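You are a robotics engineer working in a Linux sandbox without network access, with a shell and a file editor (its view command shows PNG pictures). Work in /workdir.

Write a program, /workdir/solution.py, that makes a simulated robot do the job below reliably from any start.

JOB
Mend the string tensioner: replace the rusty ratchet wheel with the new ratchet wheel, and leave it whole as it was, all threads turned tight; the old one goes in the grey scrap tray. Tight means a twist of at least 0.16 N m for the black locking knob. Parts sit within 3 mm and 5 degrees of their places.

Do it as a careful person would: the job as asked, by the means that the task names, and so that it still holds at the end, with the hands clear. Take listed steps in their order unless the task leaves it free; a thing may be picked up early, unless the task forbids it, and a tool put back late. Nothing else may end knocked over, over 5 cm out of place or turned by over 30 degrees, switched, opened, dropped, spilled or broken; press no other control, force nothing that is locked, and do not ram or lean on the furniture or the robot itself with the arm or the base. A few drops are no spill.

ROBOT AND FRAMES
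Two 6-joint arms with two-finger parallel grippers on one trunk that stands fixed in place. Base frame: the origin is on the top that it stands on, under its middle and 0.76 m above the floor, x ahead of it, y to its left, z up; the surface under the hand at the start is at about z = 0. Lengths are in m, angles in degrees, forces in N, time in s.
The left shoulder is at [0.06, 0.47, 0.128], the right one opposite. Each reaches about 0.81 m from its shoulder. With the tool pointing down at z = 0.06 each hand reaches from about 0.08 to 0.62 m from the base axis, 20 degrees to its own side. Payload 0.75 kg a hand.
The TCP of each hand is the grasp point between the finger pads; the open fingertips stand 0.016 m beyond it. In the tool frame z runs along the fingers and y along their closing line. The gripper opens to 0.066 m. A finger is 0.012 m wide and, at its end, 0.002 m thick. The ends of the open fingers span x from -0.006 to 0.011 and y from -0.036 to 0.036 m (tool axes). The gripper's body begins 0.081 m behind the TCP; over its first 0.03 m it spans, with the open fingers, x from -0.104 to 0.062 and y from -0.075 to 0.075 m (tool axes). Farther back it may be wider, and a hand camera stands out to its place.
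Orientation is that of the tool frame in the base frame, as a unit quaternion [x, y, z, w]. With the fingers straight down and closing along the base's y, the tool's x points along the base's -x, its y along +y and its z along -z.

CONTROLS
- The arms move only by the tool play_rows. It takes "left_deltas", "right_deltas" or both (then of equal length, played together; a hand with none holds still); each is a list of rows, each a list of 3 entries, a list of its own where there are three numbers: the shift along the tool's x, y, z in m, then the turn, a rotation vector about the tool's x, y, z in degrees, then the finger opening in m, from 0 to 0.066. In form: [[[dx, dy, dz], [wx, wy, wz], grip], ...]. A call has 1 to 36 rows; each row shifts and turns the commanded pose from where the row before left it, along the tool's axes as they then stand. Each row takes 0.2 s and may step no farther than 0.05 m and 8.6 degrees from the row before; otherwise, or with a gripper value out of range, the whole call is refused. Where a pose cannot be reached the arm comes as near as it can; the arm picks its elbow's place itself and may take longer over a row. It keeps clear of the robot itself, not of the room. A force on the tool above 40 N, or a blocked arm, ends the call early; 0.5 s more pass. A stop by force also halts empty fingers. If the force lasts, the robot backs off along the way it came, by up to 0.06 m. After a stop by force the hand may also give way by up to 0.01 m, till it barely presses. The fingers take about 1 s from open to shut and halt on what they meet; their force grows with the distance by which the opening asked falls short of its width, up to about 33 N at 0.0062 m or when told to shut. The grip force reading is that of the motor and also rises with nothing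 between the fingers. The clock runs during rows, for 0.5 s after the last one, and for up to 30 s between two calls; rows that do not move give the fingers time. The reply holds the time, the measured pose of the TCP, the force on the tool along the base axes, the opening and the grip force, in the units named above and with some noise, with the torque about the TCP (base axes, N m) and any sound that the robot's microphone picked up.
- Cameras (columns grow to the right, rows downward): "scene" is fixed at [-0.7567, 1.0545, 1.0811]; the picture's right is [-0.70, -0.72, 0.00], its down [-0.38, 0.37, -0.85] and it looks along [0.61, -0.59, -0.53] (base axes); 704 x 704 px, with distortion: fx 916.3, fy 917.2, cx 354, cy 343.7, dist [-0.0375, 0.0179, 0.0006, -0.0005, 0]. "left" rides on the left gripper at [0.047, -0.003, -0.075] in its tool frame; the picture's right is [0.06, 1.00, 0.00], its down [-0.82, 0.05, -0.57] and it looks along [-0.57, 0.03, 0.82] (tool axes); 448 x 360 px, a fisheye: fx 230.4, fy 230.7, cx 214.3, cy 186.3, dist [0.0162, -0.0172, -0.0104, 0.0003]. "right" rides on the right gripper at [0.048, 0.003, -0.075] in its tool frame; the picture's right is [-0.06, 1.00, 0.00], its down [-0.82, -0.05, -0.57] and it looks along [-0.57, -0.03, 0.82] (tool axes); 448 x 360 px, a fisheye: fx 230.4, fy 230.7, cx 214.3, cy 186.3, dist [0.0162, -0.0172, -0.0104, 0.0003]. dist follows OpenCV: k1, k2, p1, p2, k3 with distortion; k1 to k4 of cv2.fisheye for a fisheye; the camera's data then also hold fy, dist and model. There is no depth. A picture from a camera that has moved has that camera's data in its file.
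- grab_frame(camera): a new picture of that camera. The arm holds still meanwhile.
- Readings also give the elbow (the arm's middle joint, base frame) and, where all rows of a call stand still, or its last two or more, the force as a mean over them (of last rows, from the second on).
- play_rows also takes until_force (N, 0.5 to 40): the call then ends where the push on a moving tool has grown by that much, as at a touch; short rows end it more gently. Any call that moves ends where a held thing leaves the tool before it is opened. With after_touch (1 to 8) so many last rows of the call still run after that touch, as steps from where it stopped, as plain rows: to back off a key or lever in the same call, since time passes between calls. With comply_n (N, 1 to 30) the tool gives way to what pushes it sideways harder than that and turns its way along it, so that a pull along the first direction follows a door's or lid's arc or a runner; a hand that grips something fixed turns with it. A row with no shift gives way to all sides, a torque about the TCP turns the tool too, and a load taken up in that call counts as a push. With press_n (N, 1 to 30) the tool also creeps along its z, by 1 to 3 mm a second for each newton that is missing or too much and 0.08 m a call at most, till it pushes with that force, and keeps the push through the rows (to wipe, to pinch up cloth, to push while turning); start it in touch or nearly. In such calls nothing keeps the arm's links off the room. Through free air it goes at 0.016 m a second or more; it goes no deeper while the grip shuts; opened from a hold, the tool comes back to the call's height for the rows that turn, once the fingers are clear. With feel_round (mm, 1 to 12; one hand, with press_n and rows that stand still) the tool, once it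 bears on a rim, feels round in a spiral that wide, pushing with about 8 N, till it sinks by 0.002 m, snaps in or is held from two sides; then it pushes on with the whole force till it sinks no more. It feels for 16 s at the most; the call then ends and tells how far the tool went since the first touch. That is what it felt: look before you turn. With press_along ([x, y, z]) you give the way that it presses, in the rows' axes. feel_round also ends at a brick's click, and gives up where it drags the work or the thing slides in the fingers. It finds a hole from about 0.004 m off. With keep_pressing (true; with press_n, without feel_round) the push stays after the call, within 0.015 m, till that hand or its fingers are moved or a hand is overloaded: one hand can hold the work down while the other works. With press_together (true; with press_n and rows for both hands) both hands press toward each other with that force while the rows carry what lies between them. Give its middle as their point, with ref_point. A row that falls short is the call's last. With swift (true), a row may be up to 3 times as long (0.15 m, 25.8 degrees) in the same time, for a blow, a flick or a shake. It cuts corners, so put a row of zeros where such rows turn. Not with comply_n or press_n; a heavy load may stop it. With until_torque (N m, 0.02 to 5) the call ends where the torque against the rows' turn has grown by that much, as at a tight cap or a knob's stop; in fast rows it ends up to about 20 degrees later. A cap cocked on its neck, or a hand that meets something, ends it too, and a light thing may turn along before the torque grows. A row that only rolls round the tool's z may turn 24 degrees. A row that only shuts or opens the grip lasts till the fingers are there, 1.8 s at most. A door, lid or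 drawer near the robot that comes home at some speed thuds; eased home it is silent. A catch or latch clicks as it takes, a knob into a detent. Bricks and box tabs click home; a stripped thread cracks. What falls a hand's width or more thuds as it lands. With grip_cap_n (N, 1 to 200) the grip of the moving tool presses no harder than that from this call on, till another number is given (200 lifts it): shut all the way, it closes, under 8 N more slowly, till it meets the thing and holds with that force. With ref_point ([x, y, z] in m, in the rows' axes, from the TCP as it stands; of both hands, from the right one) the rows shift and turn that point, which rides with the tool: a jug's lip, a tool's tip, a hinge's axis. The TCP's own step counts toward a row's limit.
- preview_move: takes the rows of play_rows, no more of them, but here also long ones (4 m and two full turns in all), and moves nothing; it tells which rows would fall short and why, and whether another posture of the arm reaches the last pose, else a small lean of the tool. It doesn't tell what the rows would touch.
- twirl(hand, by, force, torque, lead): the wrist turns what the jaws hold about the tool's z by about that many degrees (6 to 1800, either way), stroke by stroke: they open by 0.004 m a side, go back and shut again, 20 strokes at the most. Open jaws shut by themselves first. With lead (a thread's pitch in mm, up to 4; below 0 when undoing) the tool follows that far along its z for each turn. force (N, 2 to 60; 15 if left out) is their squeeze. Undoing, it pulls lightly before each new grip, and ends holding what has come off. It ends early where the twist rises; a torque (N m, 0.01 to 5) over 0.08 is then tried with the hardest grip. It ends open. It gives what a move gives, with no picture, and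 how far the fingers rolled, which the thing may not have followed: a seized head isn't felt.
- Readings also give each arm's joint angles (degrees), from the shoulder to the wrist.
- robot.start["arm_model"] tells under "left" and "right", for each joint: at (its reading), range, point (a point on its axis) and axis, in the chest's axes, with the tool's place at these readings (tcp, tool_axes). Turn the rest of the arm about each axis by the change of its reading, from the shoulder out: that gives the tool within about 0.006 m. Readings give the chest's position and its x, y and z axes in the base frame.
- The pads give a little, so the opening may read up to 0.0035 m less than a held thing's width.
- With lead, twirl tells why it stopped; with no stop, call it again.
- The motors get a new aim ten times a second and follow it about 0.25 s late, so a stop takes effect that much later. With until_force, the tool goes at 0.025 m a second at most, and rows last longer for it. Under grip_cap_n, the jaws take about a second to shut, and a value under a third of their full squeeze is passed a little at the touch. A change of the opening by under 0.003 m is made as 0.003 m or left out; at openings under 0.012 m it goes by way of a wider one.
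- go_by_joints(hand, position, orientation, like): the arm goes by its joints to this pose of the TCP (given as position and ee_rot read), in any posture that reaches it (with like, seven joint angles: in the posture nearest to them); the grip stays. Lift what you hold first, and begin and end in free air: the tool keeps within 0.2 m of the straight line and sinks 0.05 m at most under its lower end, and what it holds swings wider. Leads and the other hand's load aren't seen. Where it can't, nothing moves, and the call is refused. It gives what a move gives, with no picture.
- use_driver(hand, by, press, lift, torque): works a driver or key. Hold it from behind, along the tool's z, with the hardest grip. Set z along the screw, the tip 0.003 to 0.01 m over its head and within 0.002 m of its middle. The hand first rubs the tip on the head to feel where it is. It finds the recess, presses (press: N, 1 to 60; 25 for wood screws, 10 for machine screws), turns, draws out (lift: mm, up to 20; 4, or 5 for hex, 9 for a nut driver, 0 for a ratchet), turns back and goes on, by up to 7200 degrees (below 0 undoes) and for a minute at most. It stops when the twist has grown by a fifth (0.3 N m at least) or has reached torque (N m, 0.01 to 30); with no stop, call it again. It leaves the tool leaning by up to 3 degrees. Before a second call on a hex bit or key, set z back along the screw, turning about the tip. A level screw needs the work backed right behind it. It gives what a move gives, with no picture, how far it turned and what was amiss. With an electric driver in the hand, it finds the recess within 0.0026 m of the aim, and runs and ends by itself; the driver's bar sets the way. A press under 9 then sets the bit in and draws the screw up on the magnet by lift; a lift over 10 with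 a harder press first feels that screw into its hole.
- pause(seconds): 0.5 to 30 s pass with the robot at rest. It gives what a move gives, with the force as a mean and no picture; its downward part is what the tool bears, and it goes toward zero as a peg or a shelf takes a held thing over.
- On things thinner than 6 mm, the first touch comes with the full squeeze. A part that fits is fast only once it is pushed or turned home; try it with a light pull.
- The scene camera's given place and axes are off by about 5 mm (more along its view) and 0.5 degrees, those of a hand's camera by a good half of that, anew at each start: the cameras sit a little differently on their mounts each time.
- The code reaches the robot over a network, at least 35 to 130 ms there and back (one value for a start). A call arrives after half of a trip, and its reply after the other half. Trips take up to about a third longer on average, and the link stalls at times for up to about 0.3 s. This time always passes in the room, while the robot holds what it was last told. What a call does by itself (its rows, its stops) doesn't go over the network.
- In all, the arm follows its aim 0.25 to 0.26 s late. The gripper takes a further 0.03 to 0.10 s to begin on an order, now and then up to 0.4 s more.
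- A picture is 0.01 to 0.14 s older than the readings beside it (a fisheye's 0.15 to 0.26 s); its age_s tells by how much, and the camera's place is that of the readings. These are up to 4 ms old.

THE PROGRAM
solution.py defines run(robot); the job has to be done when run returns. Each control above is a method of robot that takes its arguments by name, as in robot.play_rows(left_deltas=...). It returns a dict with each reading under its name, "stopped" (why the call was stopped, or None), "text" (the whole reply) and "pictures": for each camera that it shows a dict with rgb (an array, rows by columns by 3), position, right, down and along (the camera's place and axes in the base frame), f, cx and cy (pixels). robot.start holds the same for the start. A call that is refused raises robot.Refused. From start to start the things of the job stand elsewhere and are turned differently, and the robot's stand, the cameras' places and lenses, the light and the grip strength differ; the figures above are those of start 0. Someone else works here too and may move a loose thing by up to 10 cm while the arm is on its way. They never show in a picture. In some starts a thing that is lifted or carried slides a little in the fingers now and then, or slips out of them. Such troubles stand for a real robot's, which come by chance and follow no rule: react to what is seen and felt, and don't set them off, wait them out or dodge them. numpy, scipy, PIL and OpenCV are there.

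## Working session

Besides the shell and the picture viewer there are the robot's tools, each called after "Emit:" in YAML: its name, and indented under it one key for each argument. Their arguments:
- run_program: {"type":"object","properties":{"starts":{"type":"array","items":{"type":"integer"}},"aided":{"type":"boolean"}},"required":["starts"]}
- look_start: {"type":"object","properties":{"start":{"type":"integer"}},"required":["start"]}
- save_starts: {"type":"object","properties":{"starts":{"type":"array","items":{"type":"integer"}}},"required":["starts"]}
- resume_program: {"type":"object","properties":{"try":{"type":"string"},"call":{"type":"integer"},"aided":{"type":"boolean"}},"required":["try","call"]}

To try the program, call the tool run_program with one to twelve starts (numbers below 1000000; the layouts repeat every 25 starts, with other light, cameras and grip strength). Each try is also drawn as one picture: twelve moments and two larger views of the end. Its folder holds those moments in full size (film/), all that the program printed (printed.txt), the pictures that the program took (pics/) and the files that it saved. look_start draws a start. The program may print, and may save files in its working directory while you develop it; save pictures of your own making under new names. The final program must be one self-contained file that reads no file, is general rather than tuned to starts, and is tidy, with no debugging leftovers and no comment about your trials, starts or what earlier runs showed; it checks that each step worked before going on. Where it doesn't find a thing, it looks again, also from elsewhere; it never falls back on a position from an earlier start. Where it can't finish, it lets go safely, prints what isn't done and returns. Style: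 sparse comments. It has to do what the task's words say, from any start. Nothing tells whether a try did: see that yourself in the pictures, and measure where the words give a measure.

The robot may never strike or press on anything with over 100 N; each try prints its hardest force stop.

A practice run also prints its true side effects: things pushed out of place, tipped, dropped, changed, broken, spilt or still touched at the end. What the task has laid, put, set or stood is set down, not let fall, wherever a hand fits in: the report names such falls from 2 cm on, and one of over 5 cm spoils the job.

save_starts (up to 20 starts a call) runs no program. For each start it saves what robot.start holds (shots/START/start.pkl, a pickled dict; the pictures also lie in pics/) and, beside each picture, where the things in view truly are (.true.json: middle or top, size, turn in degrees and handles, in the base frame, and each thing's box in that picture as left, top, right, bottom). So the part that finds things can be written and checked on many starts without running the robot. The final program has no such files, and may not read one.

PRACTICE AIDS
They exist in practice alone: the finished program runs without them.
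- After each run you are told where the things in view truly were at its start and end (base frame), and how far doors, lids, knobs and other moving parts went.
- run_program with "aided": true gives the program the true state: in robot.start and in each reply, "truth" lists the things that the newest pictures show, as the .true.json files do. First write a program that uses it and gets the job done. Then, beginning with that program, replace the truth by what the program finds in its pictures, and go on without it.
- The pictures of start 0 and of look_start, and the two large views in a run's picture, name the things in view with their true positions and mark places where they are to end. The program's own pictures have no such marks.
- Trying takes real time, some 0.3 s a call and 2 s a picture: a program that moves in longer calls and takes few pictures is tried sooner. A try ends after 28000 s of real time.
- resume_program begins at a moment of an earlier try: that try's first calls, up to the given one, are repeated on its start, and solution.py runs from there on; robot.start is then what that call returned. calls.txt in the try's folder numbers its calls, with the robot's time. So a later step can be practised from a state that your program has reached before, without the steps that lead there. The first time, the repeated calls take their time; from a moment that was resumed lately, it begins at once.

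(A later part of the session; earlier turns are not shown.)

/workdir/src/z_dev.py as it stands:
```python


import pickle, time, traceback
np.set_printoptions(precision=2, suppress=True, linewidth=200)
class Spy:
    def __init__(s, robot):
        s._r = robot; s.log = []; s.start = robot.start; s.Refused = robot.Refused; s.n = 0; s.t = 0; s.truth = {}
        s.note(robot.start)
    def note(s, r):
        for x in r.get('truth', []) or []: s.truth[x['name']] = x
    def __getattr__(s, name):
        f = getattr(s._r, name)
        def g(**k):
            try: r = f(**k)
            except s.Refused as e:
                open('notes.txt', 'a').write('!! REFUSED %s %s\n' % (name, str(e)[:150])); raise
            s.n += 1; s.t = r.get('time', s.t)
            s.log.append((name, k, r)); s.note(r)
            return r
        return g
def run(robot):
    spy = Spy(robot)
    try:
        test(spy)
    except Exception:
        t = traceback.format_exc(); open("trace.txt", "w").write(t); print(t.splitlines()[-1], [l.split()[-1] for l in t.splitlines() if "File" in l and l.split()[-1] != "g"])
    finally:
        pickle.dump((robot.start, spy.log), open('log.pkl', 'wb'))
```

```bash
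cd /workdir; tail -n +5 runs/021*/notes.txt | cut -c1-190
```

```text
390   676 in_hand black loc [170.6 -109.4 167.4] held [0.4 0.6 -0.8] tilt [-1.3 0.1] w 32.4 F [-2. -8. -3.] q 0.74 T[171.0 -111.0 154.0] t0
395   688 aim off [-0.0 -0.6 0.2]
397   690 send in row 5 (he force on the tool changed [169.7 -109.9 148.2] F [-0.  0.  7.]
399   692 in_hand black loc [171.1 -110.5 146.5] held [0.4 0.5 -0.9] tilt [-1.1 0.2] w 32.4 F [-0. -0.  7.] q 0.75 T[171.0 -112.0 134.0] t1
401   693 in_hand black loc [170.8 -110.2 162.3] held [0.4 0.5 -0.8] tilt [-1.1 0.2] w 32.4 F [-0.  0. -6.] q 0.79 T[171.0 -112.0 149.0] t1
403   698 aim off [0.5 0.0 0.4]
405   700 send in row 5 (he force on the tool changed [169.6 -109.1 147.9] F [-1. -0.  4.]
407   702 in_hand black loc [170.4 -109.8 146.1] held [0.4 0.5 -0.9] tilt [-1.0 0.3] w 32.4 F [-0.  0.  3.] q 0.76 T[170.0 -111.0 133.0] t1
409   703 in_hand black loc [170.8 -110.5 162.6] held [0.4 0.5 -0.8] tilt [-1.2 0.3] w 32.4 F [-0. -0. -6.] q 0.79 T[171.0 -112.0 150.0] t1
416   720 aim off [-0.8 0.0 -1.1]
418   723 send in row 8 (he force on the tool changed [168.2 -108.7 142.3] F [-1. -0.  8.]
420   724 in_hand black loc [169.2 -109.3 140.6] held [0.3 0.5 -0.7] tilt [-0.8 0.3] w 32.4 F [-1. -0.  8.] q 0.77 T[169.0 -111.0 128.0] t0
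421   727 roll [168.3 -109.4 141.5] F [ 1. -1. 10.] Tz 0.06 q6 167
426   740 roll [168.2 -109.1 143.4] F [ -3.  -5. -10.] Tz 0.07 q6 167
431   752 roll [168.4 -107.5 139.4] F [ 0. -2. -1.] Tz 0.03 q6 167
435   762 roll [168.1 -108.3 138.1] F [2. 2. 1.] Tz 0.07 q6 167
439   772 roll [168.4 -108.4 136.9] F [ 0. -4. -0.] Tz 0.1 q6 167
443   782 roll [168.3 -108.7 136.2] F [ 1. -3.  0.] Tz 0.0 q6 166
448   793 send in row 15 the torque grew by the amoun [168.3 -108.7 135.7] F [-1.  0.  7.]
448   793 roll [168.3 -108.7 135.7] F [-1.  0.  7.] Tz -0.01 q6 159
449   839 twirl the twist at the wrist rose to the torque asked for ingers rolled: 16.0 strokes: 3 stopped: the twist at the wrist rose to the torque asked for
453   842 refit black loc [167.7 -108.0 134.2] tilt [0.0 0.0] moved 2.0 q 0.78 T[169.0 -111.0 120.0] t0
453   842 persist ===== 12 black locking knob T[169.0 -111.0 120.0] t0
454   842 YAW -70.0
457   848 refit black loc [169.0 -109.2 133.2] tilt [0.0 0.0] moved 2.0 q 0.69 T[169.0 -111.0 120.0] t0
460   851 refit black loc [168.8 -109.5 132.9] tilt [0.0 0.0] moved 0.7 q 0.68 T[169.0 -111.0 120.0] t0
460   851 reach_round right [2.3 1.9 0.7] pitch 0
461   864 twirl the twist at the wrist rose to the torque asked for ingers rolled: 0.0 strokes: 2 stopped: the twist at the wrist rose to the torque asked for
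462   864 TW -30 0.16 yaw -66.0 []
463   876 twirl the twist at the wrist rose to the torque asked for ingers rolled: 0.0 strokes: 2 stopped: the twist at the wrist rose to the torque asked for
464   876 TW -30 0.2 yaw -60.0 []
465   882 twirl None ingers rolled: -30.0 strokes: 1
466   882 TW -30 0.25 yaw -31.0 []
467   888 twirl None ingers rolled: -30.0 strokes: 1
468   888 TW -30 0.3 yaw -1.0 []
469   896 twirl None ingers rolled: 90.0 strokes: 2
470   896 TW 90 0.3 yaw -73.0 []
471   909 twirl the twist at the wrist rose to the torque asked for ingers rolled: 4.0 strokes: 2 stopped: the twist at the wrist rose to the torque asked for
472   909 TW 60 0.4 yaw -73.0 []
473   923 twirl the twist at the wrist rose to the torque asked for ingers rolled: 19.0 strokes: 2 stopped: the twist at the wrist rose to the torque asked for
474   923 TW 60 0.5 yaw -73.0 []
475   967 twirl None ingers rolled: 60.0 strokes: 2
476   967 TW 60 0.7 yaw -69.0 []
477  1027 twirl None ingers rolled: 60.0 strokes: 3
478  1027 TW 60 1.0 yaw -69.0 []
```

```bash
cd /workdir && ls && cat mk.sh && wc -l src/*.py && cat src/g_job.py
```

```text
an1.py
an10.py
an11.py
an12.py
an13.py
an14.py
an15.py
an16.py
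an17.py
an18.py
an19.py
an2.py
an20.py
an21.py
an22.py
an23.py
an24.py
an25.py
an26.py
an27.py
an28.py
an29.py
an3.py
an30.py
an31.py
an32.py
an33.py
an34.py
an35.py
an36.py
an37.py
an4.py
an5.py
an6.py
an7.py
an8.py
an9.py
brief.sh
calls.py
core.py
ed.py
kin.py
mk.sh
off.py
pics
replay.py
runs
sheet.py
shots
solution.py
src
src_017
start0
v
vis0.py
#!/bin/bash
cd /workdir; cat src/[a-h]_*.py $(for t in "$@"; do echo src/$t.py; done) src/z_dev.py > solution.py; cat src/[a-h]_*.py > core.py; python3 -c "import solution"
  258 src/a_arm.py
  108 src/b_view.py
  136 src/c_edges.py
   92 src/d_calibrate.py
  142 src/e_things.py
   90 src/f_bench.py
  551 src/g_job.py
   28 src/t1.py
   22 src/t2.py
   41 src/t3.py
   32 src/t4.py
   49 src/t5.py
   17 src/t6.py
   26 src/t7.py
   20 src/t8.py
   78 src/tj.py
   13 src/x1.py
   28 src/z_dev.py
 1731 total


SURVEY = ((0.27, 0.33, 0.25, 0), (0.12, 0.24, 0.22, 0), (0.2, 0.27, 0.17, -45), (0.3, 0.2, 0.2, 45),
          (0.19, 0.12, 0.25, 0), (0.24, 0.08, 0.2, -45), (0.22, 0.03, 0.21, 40))
PITCH = 0.00125
STROKE = np.radians(330)
CLIMB = PITCH * STROKE / (2 * np.pi)
SQUEEZE = 30
TWIST = 0.3


class Lost(Setback):
    """A thing is not where it was thought to be."""

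    def __init__(self, thing):
        super().__init__(f"the {thing.name} is not where it should be")
        thing.lost = True


class Job(Bench):
    def __init__(self, robot):
        super().__init__()
        self.robot = robot
        self.arms = self.left, self.right = Arm(robot, "left"), Arm(robot, "right")
        self.rusty, self.new, *self.spacers, self.knob = self.parts
        self.active = None
        self.tight = False

    # Moving

    def move(self, arm, poses, **options):
        stopped = arm.follow(poses, **options)
        if arm.holds and (stopped or arm.width < 0.012):
            self.check_hold(arm)
        if stopped and "until_force" not in options and np.linalg.norm(arm.p - poses[-1][0]) > 0.012:
            raise Setback(f"the {arm.side} arm was stopped")
        return stopped

    def lower(self, arm, p, R, force=8):
        """Comes down to a pose; False if something is in the way. Joint friction alone can stop it once or twice."""
        for more in (0, 3, 5):
            if not self.move(arm, [(p, R)], step=0.005, until_force=force + more) or arm.p[2] < p[2] + 0.005:
                return True
        return False

    def rise(self, arm):
        if arm.p[2] < self.safe_height(arm.p) - 0.005:
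            self.move(arm, [(at(arm.p, self.safe_height(arm.p)), arm.R)], step=0.012)

    def travel(self, arm, p, R):
        """Goes to a pose by the near side of the table, low over the cloth and high over the tensioner."""
        if self.active not in (None, arm):
            self.retire(self.active)
        self.active = arm
        corners = [arm.p[:2], p[:2]]
        inner, outer = sorted(corners, key=lambda xy: abs(xy[1]))
        if outer[0] > inner[0] + 0.04 and apart(inner, outer) > 0.15:
            corners.insert(1, np.array([inner[0] + 0.03, outer[1]]))
        marks = np.r_[0.0, np.cumsum(apart(corners[1:], corners[:-1]))]
        ends = arm.lean_and_turn(arm.p, arm.R), arm.lean_and_turn(p, R)
        near = marks[-1] < 0.02 and abs(ends[0][1] - ends[1][1]) < 0.3
        poses = []
        for k in np.linspace(0.0, 1.0, int(max(marks[-1] / 0.025, abs(ends[0][1] - ends[1][1]) / 0.5)) + 2):
            way = k * marks[-1]
            xy = np.array([np.interp(way, marks, axis) for axis in np.transpose(corners)])
            xy = unit(xy) * max(apart(xy, TRUNK), min(0.14, *apart(corners[::len(corners) - 1], TRUNK)))
            lean, turn = ((1 - k) * a + k * b for a, b in zip(*ends))
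            z = max(0.0 if near else self.safe_height(xy), arm.p[2] - way, p[2] - (marks[-1] - way))
            poses.append((arm.nearest(xy, z), rot(lean) @ arm.upright(xy, turn)))
        self.move(arm, poses + [(p, R)], rest=0)
        arm.sync(arm.command)

    def retire(self, arm):
        home = np.array([0.2, 0.36 * np.sign(arm.foot[1]), 0.2])
        if self.spindle is None:
            self.move(arm, [(arm.nearest(arm.p, 0.2), arm.R), (home, arm.upright(home))], step=0.045)
        else:
            self.travel(arm, home, arm.upright(home))
        self.active = None

    def nearest_arm(self, *places):
        return min(self.arms, key=lambda arm: max(map(arm.distance, places)) - 0.03 * (arm is self.right))

    def worker(self, *places):
        """An arm that reaches all these places, if there is one."""
        arm = self.nearest_arm(*places)
        margin = 0.012 * (arm is self.left)
        return arm if all(arm.beyond(p, self.safe_height(p)) < -margin for p in places) else None

    # Finding things

    def survey(self, arm, around, span):
        """Calibrates an arm and finds the tensioner as that arm sees it."""
        side, views = np.sign(arm.foot[1]), []

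        def look_from(p, turn):
            self.move(arm, [(p, arm.upright(p, np.radians(side * turn)))], step=0.045, rest=3)
            views.append(arm.look())

        def knob_over(p, views):
            return self.knob.fit(views, at(p, 0.133), LEVEL, [0.004, 0.004, 0.001, 0, 0, 0])

        def knob_score(p):
            return np.mean(sorted(knob_over(p, [view])[2] for view in views)[-2:])

        for shift in (0.0, -0.03, -0.015):
            for x, y, z, turn in SURVEY:
                look_from(np.array([x + shift, side * (y + shift), z]), turn)
            if not calibrate(arm, views):
                continue
            p, R, score = max(self.base.seek(views, around, span), key=lambda fit: fit[2] + knob_score(fit[0]))
            if score + knob_score(p) < 0.88:
                continue
            for turn in (50, -50) if arm.beyond(p, 0.175) < 0.03 else (10, -10):
                look_from(arm.nearest(p, 0.175), turn)
            calibrate(arm, views)
            top, _, score = knob_over(p, views[-2:])
            if score > 0.35:
                self.base.p, self.base.R, _ = self.base.fit(views[-3:], p, R)
                self.retire(arm)
                return views, top, self.base.yaw
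        raise Trouble("the tensioner was not found")

    def find_things(self):
        left_views, seen, seen_yaw = self.survey(self.left, np.array([0.22, -0.03]), 0.25)
        right_views, top, yaw = self.survey(self.right, seen, 0.12)
        self.left.shift_frame(seen, top, wrap(yaw - seen_yaw, np.pi))
        for view in left_views:
            view.place(self.left.errors)
        self.spindle = top[:2]
        self.bare = bare_cloth(left_views) | bare_cloth(right_views)
        for part in [self.rusty, self.knob] + self.spacers:
            part.p = self.seat(part)
        self.tray.p, self.tray.R, score = self.tray.seek(right_views, np.array([0.25, -0.33]), 0.22)[0]
        if score < 0.55:
            self.locate(self.tray, self.right)
        self.new.p, self.new.R, score = max(
            [(at((0.22, 0.22), 0.02), LEVEL, 0.0)] + [fit for view in left_views[:5] for fit in self.new.seek(view)
                                                     if not self.claimed(self.new, fit[0])], key=lambda fit: fit[2])
        p, R, borne = self.board.seek(left_views, self.new.p, 0.1)[0]
        if borne > 0.45:
            self.board.p, self.board.R = p, R
        if score < 0.42:
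            self.search(self.new)

    def look_round(self, arm, place, z=0.18):
        views, p = [], arm.nearest(place, z)
        for turn in np.radians([-110, 0, 110]):
            self.travel(arm, p, arm.upright(p, turn))
            views.append(arm.look())
        return views

    def locate(self, box, arm):
        """Finds the tray or the base anew."""
        place = box.p
        for z in (0.2, 0.24):
            p, R, score = box.seek(self.look_round(arm, place, z), box.p, 0.15)[0]
            if score > 0.5:
                box.p, box.R, box.lost = p, R, False
                return
            place = p
        raise Trouble(f"the {box.name} was not found")

    def check_base(self, view):
        if self.base.fit([view], self.base.p, self.base.R)[2] < 0.4:
            raise Lost(self.base)

    def follow_base(self):
        """Finds the tensioner anew, with all that is on its spindle."""
        old, stack = self.base.p, [part for part in self.parts if self.on_spindle(part)]
        self.locate(self.base, self.nearest_arm(old))
        if apart(self.base.p, old) > 0.003:
            self.spindle = self.base.p[:2]
            for part in stack:
                part.p = at(self.spindle, part.p[2])

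    def refit(self, part, view, spread):
        """Takes a part's pose from a close view; gives how far it lay from where it was thought to be."""
        threaded = self.on_spindle(part)
        level = [spread, spread, spread / 2, 0, 0, 0]
        p, R, score = part.fit([view], part.p, part.R, level if threaded else level[:3] + [0.1, 0.1, 0])
        if score < 0.33:
            if threaded:
                self.check_base(view)
            raise Lost(part)
        if not threaded and R[2, 2] > np.cos(np.radians(7)):
            p, R, _ = part.fit([view], p, LEVEL, level, reach=4)
        moved = np.linalg.norm(p - part.p)
        part.p, part.R = p, R
        return moved

    def confirm(self, part, p, R):
        """Looks at a place from two sides for a part standing there."""
        arm, views = self.nearest_arm(p), []
        over = arm.nearest(p, max(self.safe_height(p), p[2] + 0.06))
        for turn in np.radians([-40, 40]):
            self.travel(arm, over, arm.upright(over, turn))
            views.append(arm.look())
        tilt = 0.12 * (apart(p, self.spindle) > 0.01)
        p, R, score = max((part.fit(views, start, R, [0.004] * 3 + [tilt, tilt, 0], reach=10)
                           for start in (p, at(p, part.height))), key=lambda fit: fit[2])
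        found = score > (0.42 if tilt else 0.36) and p[2] > part.height - 0.004
        if found:
            part.p, part.R, part.lost = p, R, False
        return found

    def search(self, part):
        """Looks for a part: on the spindle, round where it was, and then all over the table."""
        last, tried = part.p, []
        if apart(last, self.spindle) < 0.08 and self.confirm(part, self.seat(part), LEVEL):
            return
        for place in [last] + [last[:2] + 0.12 * toward(a) for a in np.radians([180, -60, 60])] + [
                (x, y) for y in (-0.15, -0.3, 0.15, 0.3) for x in (0.12, 0.28)]:
            place = np.array([np.clip(place[0], 0.12, max(0.28, last[0])), place[1]])
            views = self.look_round(self.nearest_arm(place), place)
            guesses = sorted((fit for view in views for fit in part.seek(view)), key=lambda fit: -fit[2])
            for p, R, score in guesses:
                if score > 0.44 and not self.claimed(part, p) and all(apart(p, other) > 0.01 for other in tried):
                    if self.confirm(part, p, R):
                        return
                    tried.append(p)
        raise Trouble(f"the {part.name} was not found")

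    def review(self):
        """Makes sure of all parts that lie loose."""
        for part in self.parts:
            if not self.on_spindle(part) and not self.confirm(part, part.p, part.R):
                self.search(part)

    # Holding things

    def check_hold(self, arm):
        if arm.width > 0.012:
            arm.play([arm.command] * 4)
        if arm.width < 0.012:
            part, arm.holds = arm.holds, None
            part.p = arm.p.copy()
            raise Lost(part)

    def in_hand(self, arm):
        """Sees how the held part lies in the fingers."""
        part, view, best = arm.holds, arm.look(), 0.3
        for shift, tilt in [((0, 0), 0.0), ((0, 0.004), 0.0), ((0, 0.008), 0.0), ((0, -0.004), 0.0),
                            ((0.004, 0), 0.0), ((-0.004, 0), 0.0), ((0, 0), 0.2), ((0, 0), -0.2)]:
            p = view.tool_p + view.tool_R @ (part.held_p + [shift[0], 0, shift[1]])
            R = view.tool_R @ rot([0, tilt, 0]) @ part.held_R
            p, R, score = part.fit([view], p, R, [0.003, 0.001, 0.002, 0.01, 0.1, 0])
            if score > best + 0.03:
                best, part.p, part.R = score, p, R
        if best == 0.3 or arm.width < 0.012:
            self.check_hold(arm)
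            part.p, part.R = view.tool_p + view.tool_R @ part.held_p, view.tool_R @ part.held_R
        part.held_p, part.held_R = (part.p - view.tool_p) @ view.tool_R, view.tool_R.T @ part.R
        return view.without(part.hull(part.p, part.R, 0.002))

    def check_level(self, part):
        if part.held_R[2, 2] > -np.cos(np.radians(14)):
            raise Setback(f"the {part.name} is held askew")

    def holding_pose(self, arm, bottom, R):
        """The tool's pose, near R, with which the part it holds stands level on a point."""
        part = arm.holds
        if (R @ part.held_R)[2, 2] < np.cos(np.radians(3)):
            R = turn_onto(R @ part.held_R[:, 2], UP) @ R
        return bottom - R @ (part.held_p - part.height * part.held_R[:, 2]), R

    def grip_axes(self, arm, part):
        """The tool's axes for taking a part. Near the trunk the hand may have to lean."""
        if self.on_spindle(part):
            return self.spindle_axes(arm)
        if apart(part.p, TRUNK) > 0.15:
            return self.grip_choices(arm, part)[0]
        over = at(unit(part.p[:2]) * max(apart(part.p, TRUNK), 0.1), HOVER)
        self.travel(arm, over, arm.upright(over))
        for R in self.grip_choices(arm, part, (0, -15, 15, -30, 30))[:40]:
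            if arm.reaches(part.tool_at(R) - unit(at(part.p, 0.0)) * 0.005, R):
                return R
        raise Trouble(f"the {part.name} lies too near the trunk")

    def reach_round(self, arm, part, wanted=None):
        """Brings the open fingers round a part."""
        threaded, lead = self.on_spindle(part), np.zeros(3)
        for _ in range(4):
            R = self.grip_axes(arm, part) if wanted is None else wanted
            self.travel(arm, at(self.spindle, HOVER) if threaded else part.tool_at(R) - 0.05 * R[:, 2], R)
            before = part.R[:, 2]
            if self.refit(part, arm.look(), 0.004) < 0.005 and before @ part.R[:, 2] > 0.995:
                break
        if threaded and np.linalg.norm(part.p - self.seat(part)) < 0.003:
            part.p = self.seat(part)
        for within in (0.0025, 0.003, 0.003, 0.004, 0.004):
            p = part.tool_at(R) + lead
            self.move(arm, [(p - (0.015 if threaded else 0.035) * R[:, 2], R)], step=0.012)
            if threaded:
                self.move(arm, [(p, R)], step=0.005)
            elif not self.lower(arm, p, R):
                self.rise(arm)
                self.review()
                break
            view = arm.look()
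            self.refit(part, view, 0.002)
            if np.abs((view.tool_p - part.tool_at(view.tool_R)) @ view.tool_R).max() < within:
                x, _, z = part.R[:, 2] @ view.tool_R
                part.held_p, part.held_R = (part.p - view.tool_p) @ view.tool_R, rot([0, np.arctan(x / z), 0]) @ DOWN
                return
            lead = np.clip(0.3 * lead + 0.7 * (p - arm.p), -0.006, 0.006)
        raise Setback(f"the fingers did not come round the {part.name}")

    def let_go(self, arm):
        part, arm.holds = arm.holds, None
        part.p, part.R = arm.p + arm.R @ part.held_p, LEVEL
        arm.set_grip(OPEN)
        self.move(arm, [(arm.p - 0.035 * arm.R[:, 2], arm.R)], step=0.015)
        self.refit(part, arm.look(), 0.002)

    def take(self, arm, part):
        self.reach_round(arm, part)
        threaded = self.on_spindle(part)
        arm.set_grip(0.0, grip_cap_n=SQUEEZE)
        arm.holds = part
        self.check_hold(arm)
        self.move(arm, [(at(arm.p, HOVER) if threaded else arm.p + 0.025 * part.R[:, 2], arm.R)], step=0.012)

    def set_down(self, arm, spot, R):
        """Lowers the held part from over a spot and lets it go; not if something is in the way."""
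        self.move(arm, [(arm.p - UP * 0.008, arm.R)], step=0.004)
        if not self.lower(arm, *self.holding_pose(arm, spot - UP * 0.001, R)):
            self.move(arm, [self.holding_pose(arm, spot + UP * 0.04, R)])
            return False
        self.let_go(arm)
        return True

    def lay_aside(self, arm, arms, near):
        part = arm.holds
        for attempt in range(4):
            spot = at(self.free_spot(part, arms, near), 0.0)
            part.p, part.R = spot + UP * part.height, LEVEL
            R = self.grip_choices(arm, part)[0]
            self.travel(arm, *self.holding_pose(arm, spot + UP * 0.04, R))
            self.in_hand(arm)
            if self.set_down(arm, spot, R):
                return self.review() if attempt else None
            self.bare[apart(TABLE.points(0.0), spot) < 0.05] = 0
        raise Trouble(f"there is no room for the {part.name}")

    # The steps of the job

    def free_hand(self):
        arm = self.active
        if arm:
            if not arm.holds:
                arm.set_grip(OPEN)
            self.rise(arm)
            if arm.holds:
                self.lay_aside(arm, [self.nearest_arm(self.spindle), arm], arm.p)

    def recover(self):
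        self.free_hand()
        if self.base.lost:
            self.follow_base()
        for part in self.parts:
            if part.lost:
                self.search(part)

    def persist(self, step, part):
        setback = None
        for _ in range(8):
            try:
                if setback:
                    print(f"Trying again: {setback}.")
                    self.recover()
                return step(part)
            except Setback as error:
                setback = error
        raise Trouble(str(setback))

    def bring(self, part, goal):
        """Takes a part with an arm that reaches the goal; the other arm hands it over if need be."""
        if not self.worker(part.p, goal):
            arm = self.nearest_arm(part.p)
            self.take(arm, part)
            self.lay_aside(arm, self.arms, (0.18, 0.0))
        arm = self.worker(part.p, goal)
        if not arm:
            raise Setback(f"the {part.name} is out of reach")
        self.take(arm, part)
        self.check_level(part)
        return arm

    def park(self, part):
        if self.base.distance(part.p) > part.radius + 0.005:
            return
        arm = self.nearest_arm(part.p)
        if part is self.knob and self.on_spindle(part):
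            self.unscrew(arm)
        else:
            self.take(arm, part)
        self.lay_aside(arm, [arm], (0.12, 0.22 * np.sign(arm.foot[1])))

    def scrapped(self):
        return not self.rusty.lost and self.tray.distance(self.rusty.p, -0.02) == 0 and self.rusty.p[2] < 0.025

    def scrap(self, part):
        if self.scrapped():
            return
        tray = self.tray
        arm = self.bring(part, tray.p)
        for _ in range(4):
            R = arm.upright(tray.p, wrap(tray.yaw + np.pi / 2 - arm.heading(tray.p), np.pi))
            self.travel(arm, *self.holding_pose(arm, at(tray.p, 0.06), R))
            p, turned, score = tray.fit([self.in_hand(arm)], tray.p, tray.R, reach=8)
            if score > 0.5:
                tray.p, tray.R = p, turned
                if self.set_down(arm, at(tray.p, 0.004), R):
                    return
            self.locate(tray, arm)
        raise Trouble("the rusty wheel does not go into the tray")

    def enter(self, arm, depth):
        """Feels the held part onto the spindle's tip."""
        part, R = arm.holds, self.spindle_axes(arm)
        self.travel(arm, *self.holding_pose(arm, at(self.spindle, SPINDLE_TIP + 0.02), R))
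        for offset in [np.zeros(2)] * 3 + [0.0012 * toward(a) for a in np.radians([0, 180, 90, 270])]:
            self.check_base(self.in_hand(arm))
            self.check_level(part)
            p, tool = self.holding_pose(arm, at(self.spindle + offset, SPINDLE_TIP + 0.004), R)
            arm.aim(p, tool)
            for _ in range(2):
                self.move(arm, [(at(arm.p, p[2] - depth - 0.008), tool)], step=0.002, until_force=8)
                self.in_hand(arm)
                bottom = part.p - part.height * part.R[:, 2]
                if bottom[2] < SPINDLE_TIP - depth + 0.003 and apart(bottom, self.spindle) < 0.004:
                    return
                if bottom[2] > SPINDLE_TIP:
                    break
            self.move(arm, [(at(arm.p, p[2] + 0.012), arm.R)], step=0.008)
        raise Setback(f"the {part.name} did not go onto the spindle")

    def seated(self, part):
        return not part.lost and self.on_spindle(part) and abs(part.p[2] - self.seat(part)[2]) < 0.0045

    def mount(self, part):
        if self.seated(part):
            return
        arm = self.bring(part, self.spindle)
        self.enter(arm, 0.012)
        self.lower(arm, *self.holding_pose(arm, at(self.spindle, part.seat - 0.002), self.spindle_axes(arm)), force=10)
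        self.let_go(arm)
        if not self.seated(part):
            raise Setback(f"the {part.name} is not down on its seat")

    def next_stroke(self, arm, way, top):
        arm.set_grip(0.046, rest=0)
        arm.roll(-way * STROKE)
        p = top + UP * self.knob.grip[2]
        if abs(arm.p[2] - p[2]) > 0.0018 or arm.R[2, 2] > -np.cos(np.radians(2)):
            self.move(arm, [(p, turn_onto(arm.R[:, 2], -UP) @ arm.R)], step=0.002)
        arm.set_grip(0.0, rest=1, grip_cap_n=SQUEEZE)

    def unscrew(self, arm):
        knob = self.knob
        self.reach_round(arm, knob, arm.upright(self.spindle, -STROKE / 2))
        arm.set_grip(0.0, grip_cap_n=SQUEEZE)
        self.tight = False
        top = at(self.spindle, knob.p[2])
        for _ in range(14):
            arm.roll(-STROKE)
            top[2] = min(top[2] + CLIMB, 0.141)
            if top[2] > 0.1385:
                command, knob.held_p = arm.command.copy(), (top - arm.p) @ arm.R
                self.move(arm, [(arm.p + UP * 0.004, arm.R)], step=0.002)
                if arm.force[2] > -11 and not self.move(arm, [(at(arm.p, HOVER), arm.R)], step=0.003, until_force=9):
                    arm.holds = knob
                    return self.check_hold(arm)
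                arm.play([command] * 2)
            self.next_stroke(arm, -1, top)
        raise Setback("the knob did not come off")

    def screw_on(self, knob):
        if self.tight:
            return
        if self.on_spindle(knob):
            arm = self.nearest_arm(self.spindle)
            self.reach_round(arm, knob, arm.upright(self.spindle, STROKE / 2))
            arm.set_grip(0.0, grip_cap_n=SQUEEZE)
        else:
            arm = self.bring(knob, self.spindle)
            self.enter(arm, 0.006)
            arm.holds = None
        top = at(self.spindle, knob.p[2])
        for _ in range(12):
            stroke = STROKE / 2 + arm.lean_and_turn(arm.p, arm.R)[1]
            if arm.roll(stroke, until_torque=0.12):
                break
            top[2] = max(top[2] - CLIMB * stroke / STROKE, 0.133)
            self.next_stroke(arm, 1, top)
        reply = arm.read(self.robot.twirl(hand=arm.side, by=90, force=30, torque=TWIST, lead=PITCH * 1000))
        arm.sync()
        arm.set_grip(OPEN)
        self.rise(arm)
        knob.p, knob.R = self.seat(knob), LEVEL
        self.refit(knob, arm.look(), 0.002)
        if "rose to the torque" not in reply["text"]:
            raise Setback("the knob is not tight yet")
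        if not self.seated(knob):
            self.park(knob)
            raise Setback("the knob jammed above its seat")
        self.tight = True

    def check_scrap(self, part):
        if not self.confirm(part, part.p, part.R):
            self.locate(self.tray, self.active)
            raise Lost(part)
        self.scrap(part)

    def steps(self):
        return ([(self.park, part) for part in [self.knob] + self.spacers[::-1]] + [(self.scrap, self.rusty)]
                + [(self.mount, part) for part in [self.new] + self.spacers]
                + [(self.screw_on, self.knob), (self.check_scrap, self.rusty)])

    def run(self):
        for arm in self.arms:
            arm.sync()
        self.find_things()
        for step, part in self.steps():
            self.persist(step, part)
        self.retire(self.active)

    def undone(self):
        if self.spindle is None:
            return ["the tensioner is untouched"]
        faults = [] if self.scrapped() else ["the rusty wheel is not in the tray"]
        faults += [f"the {part.name} is not in its place" for part in [self.new] + self.spacers if not self.seated(part)]
        return faults + ([] if self.tight else ["the knob is not tightened"])

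    def give_up(self):
        for _ in range(2):
            with contextlib.suppress(Trouble, self.robot.Refused):
                self.free_hand()
                if self.active:
                    self.retire(self.active)


def run(robot):
    job = Job(robot)
    try:
        job.run()
        print("The tensioner is mended.")
    except (Trouble, robot.Refused) as trouble:
        job.give_up()
        print(f"Stopped, as {trouble}. Not done: {'; '.join(job.undone()) or 'the last check'}.")
```

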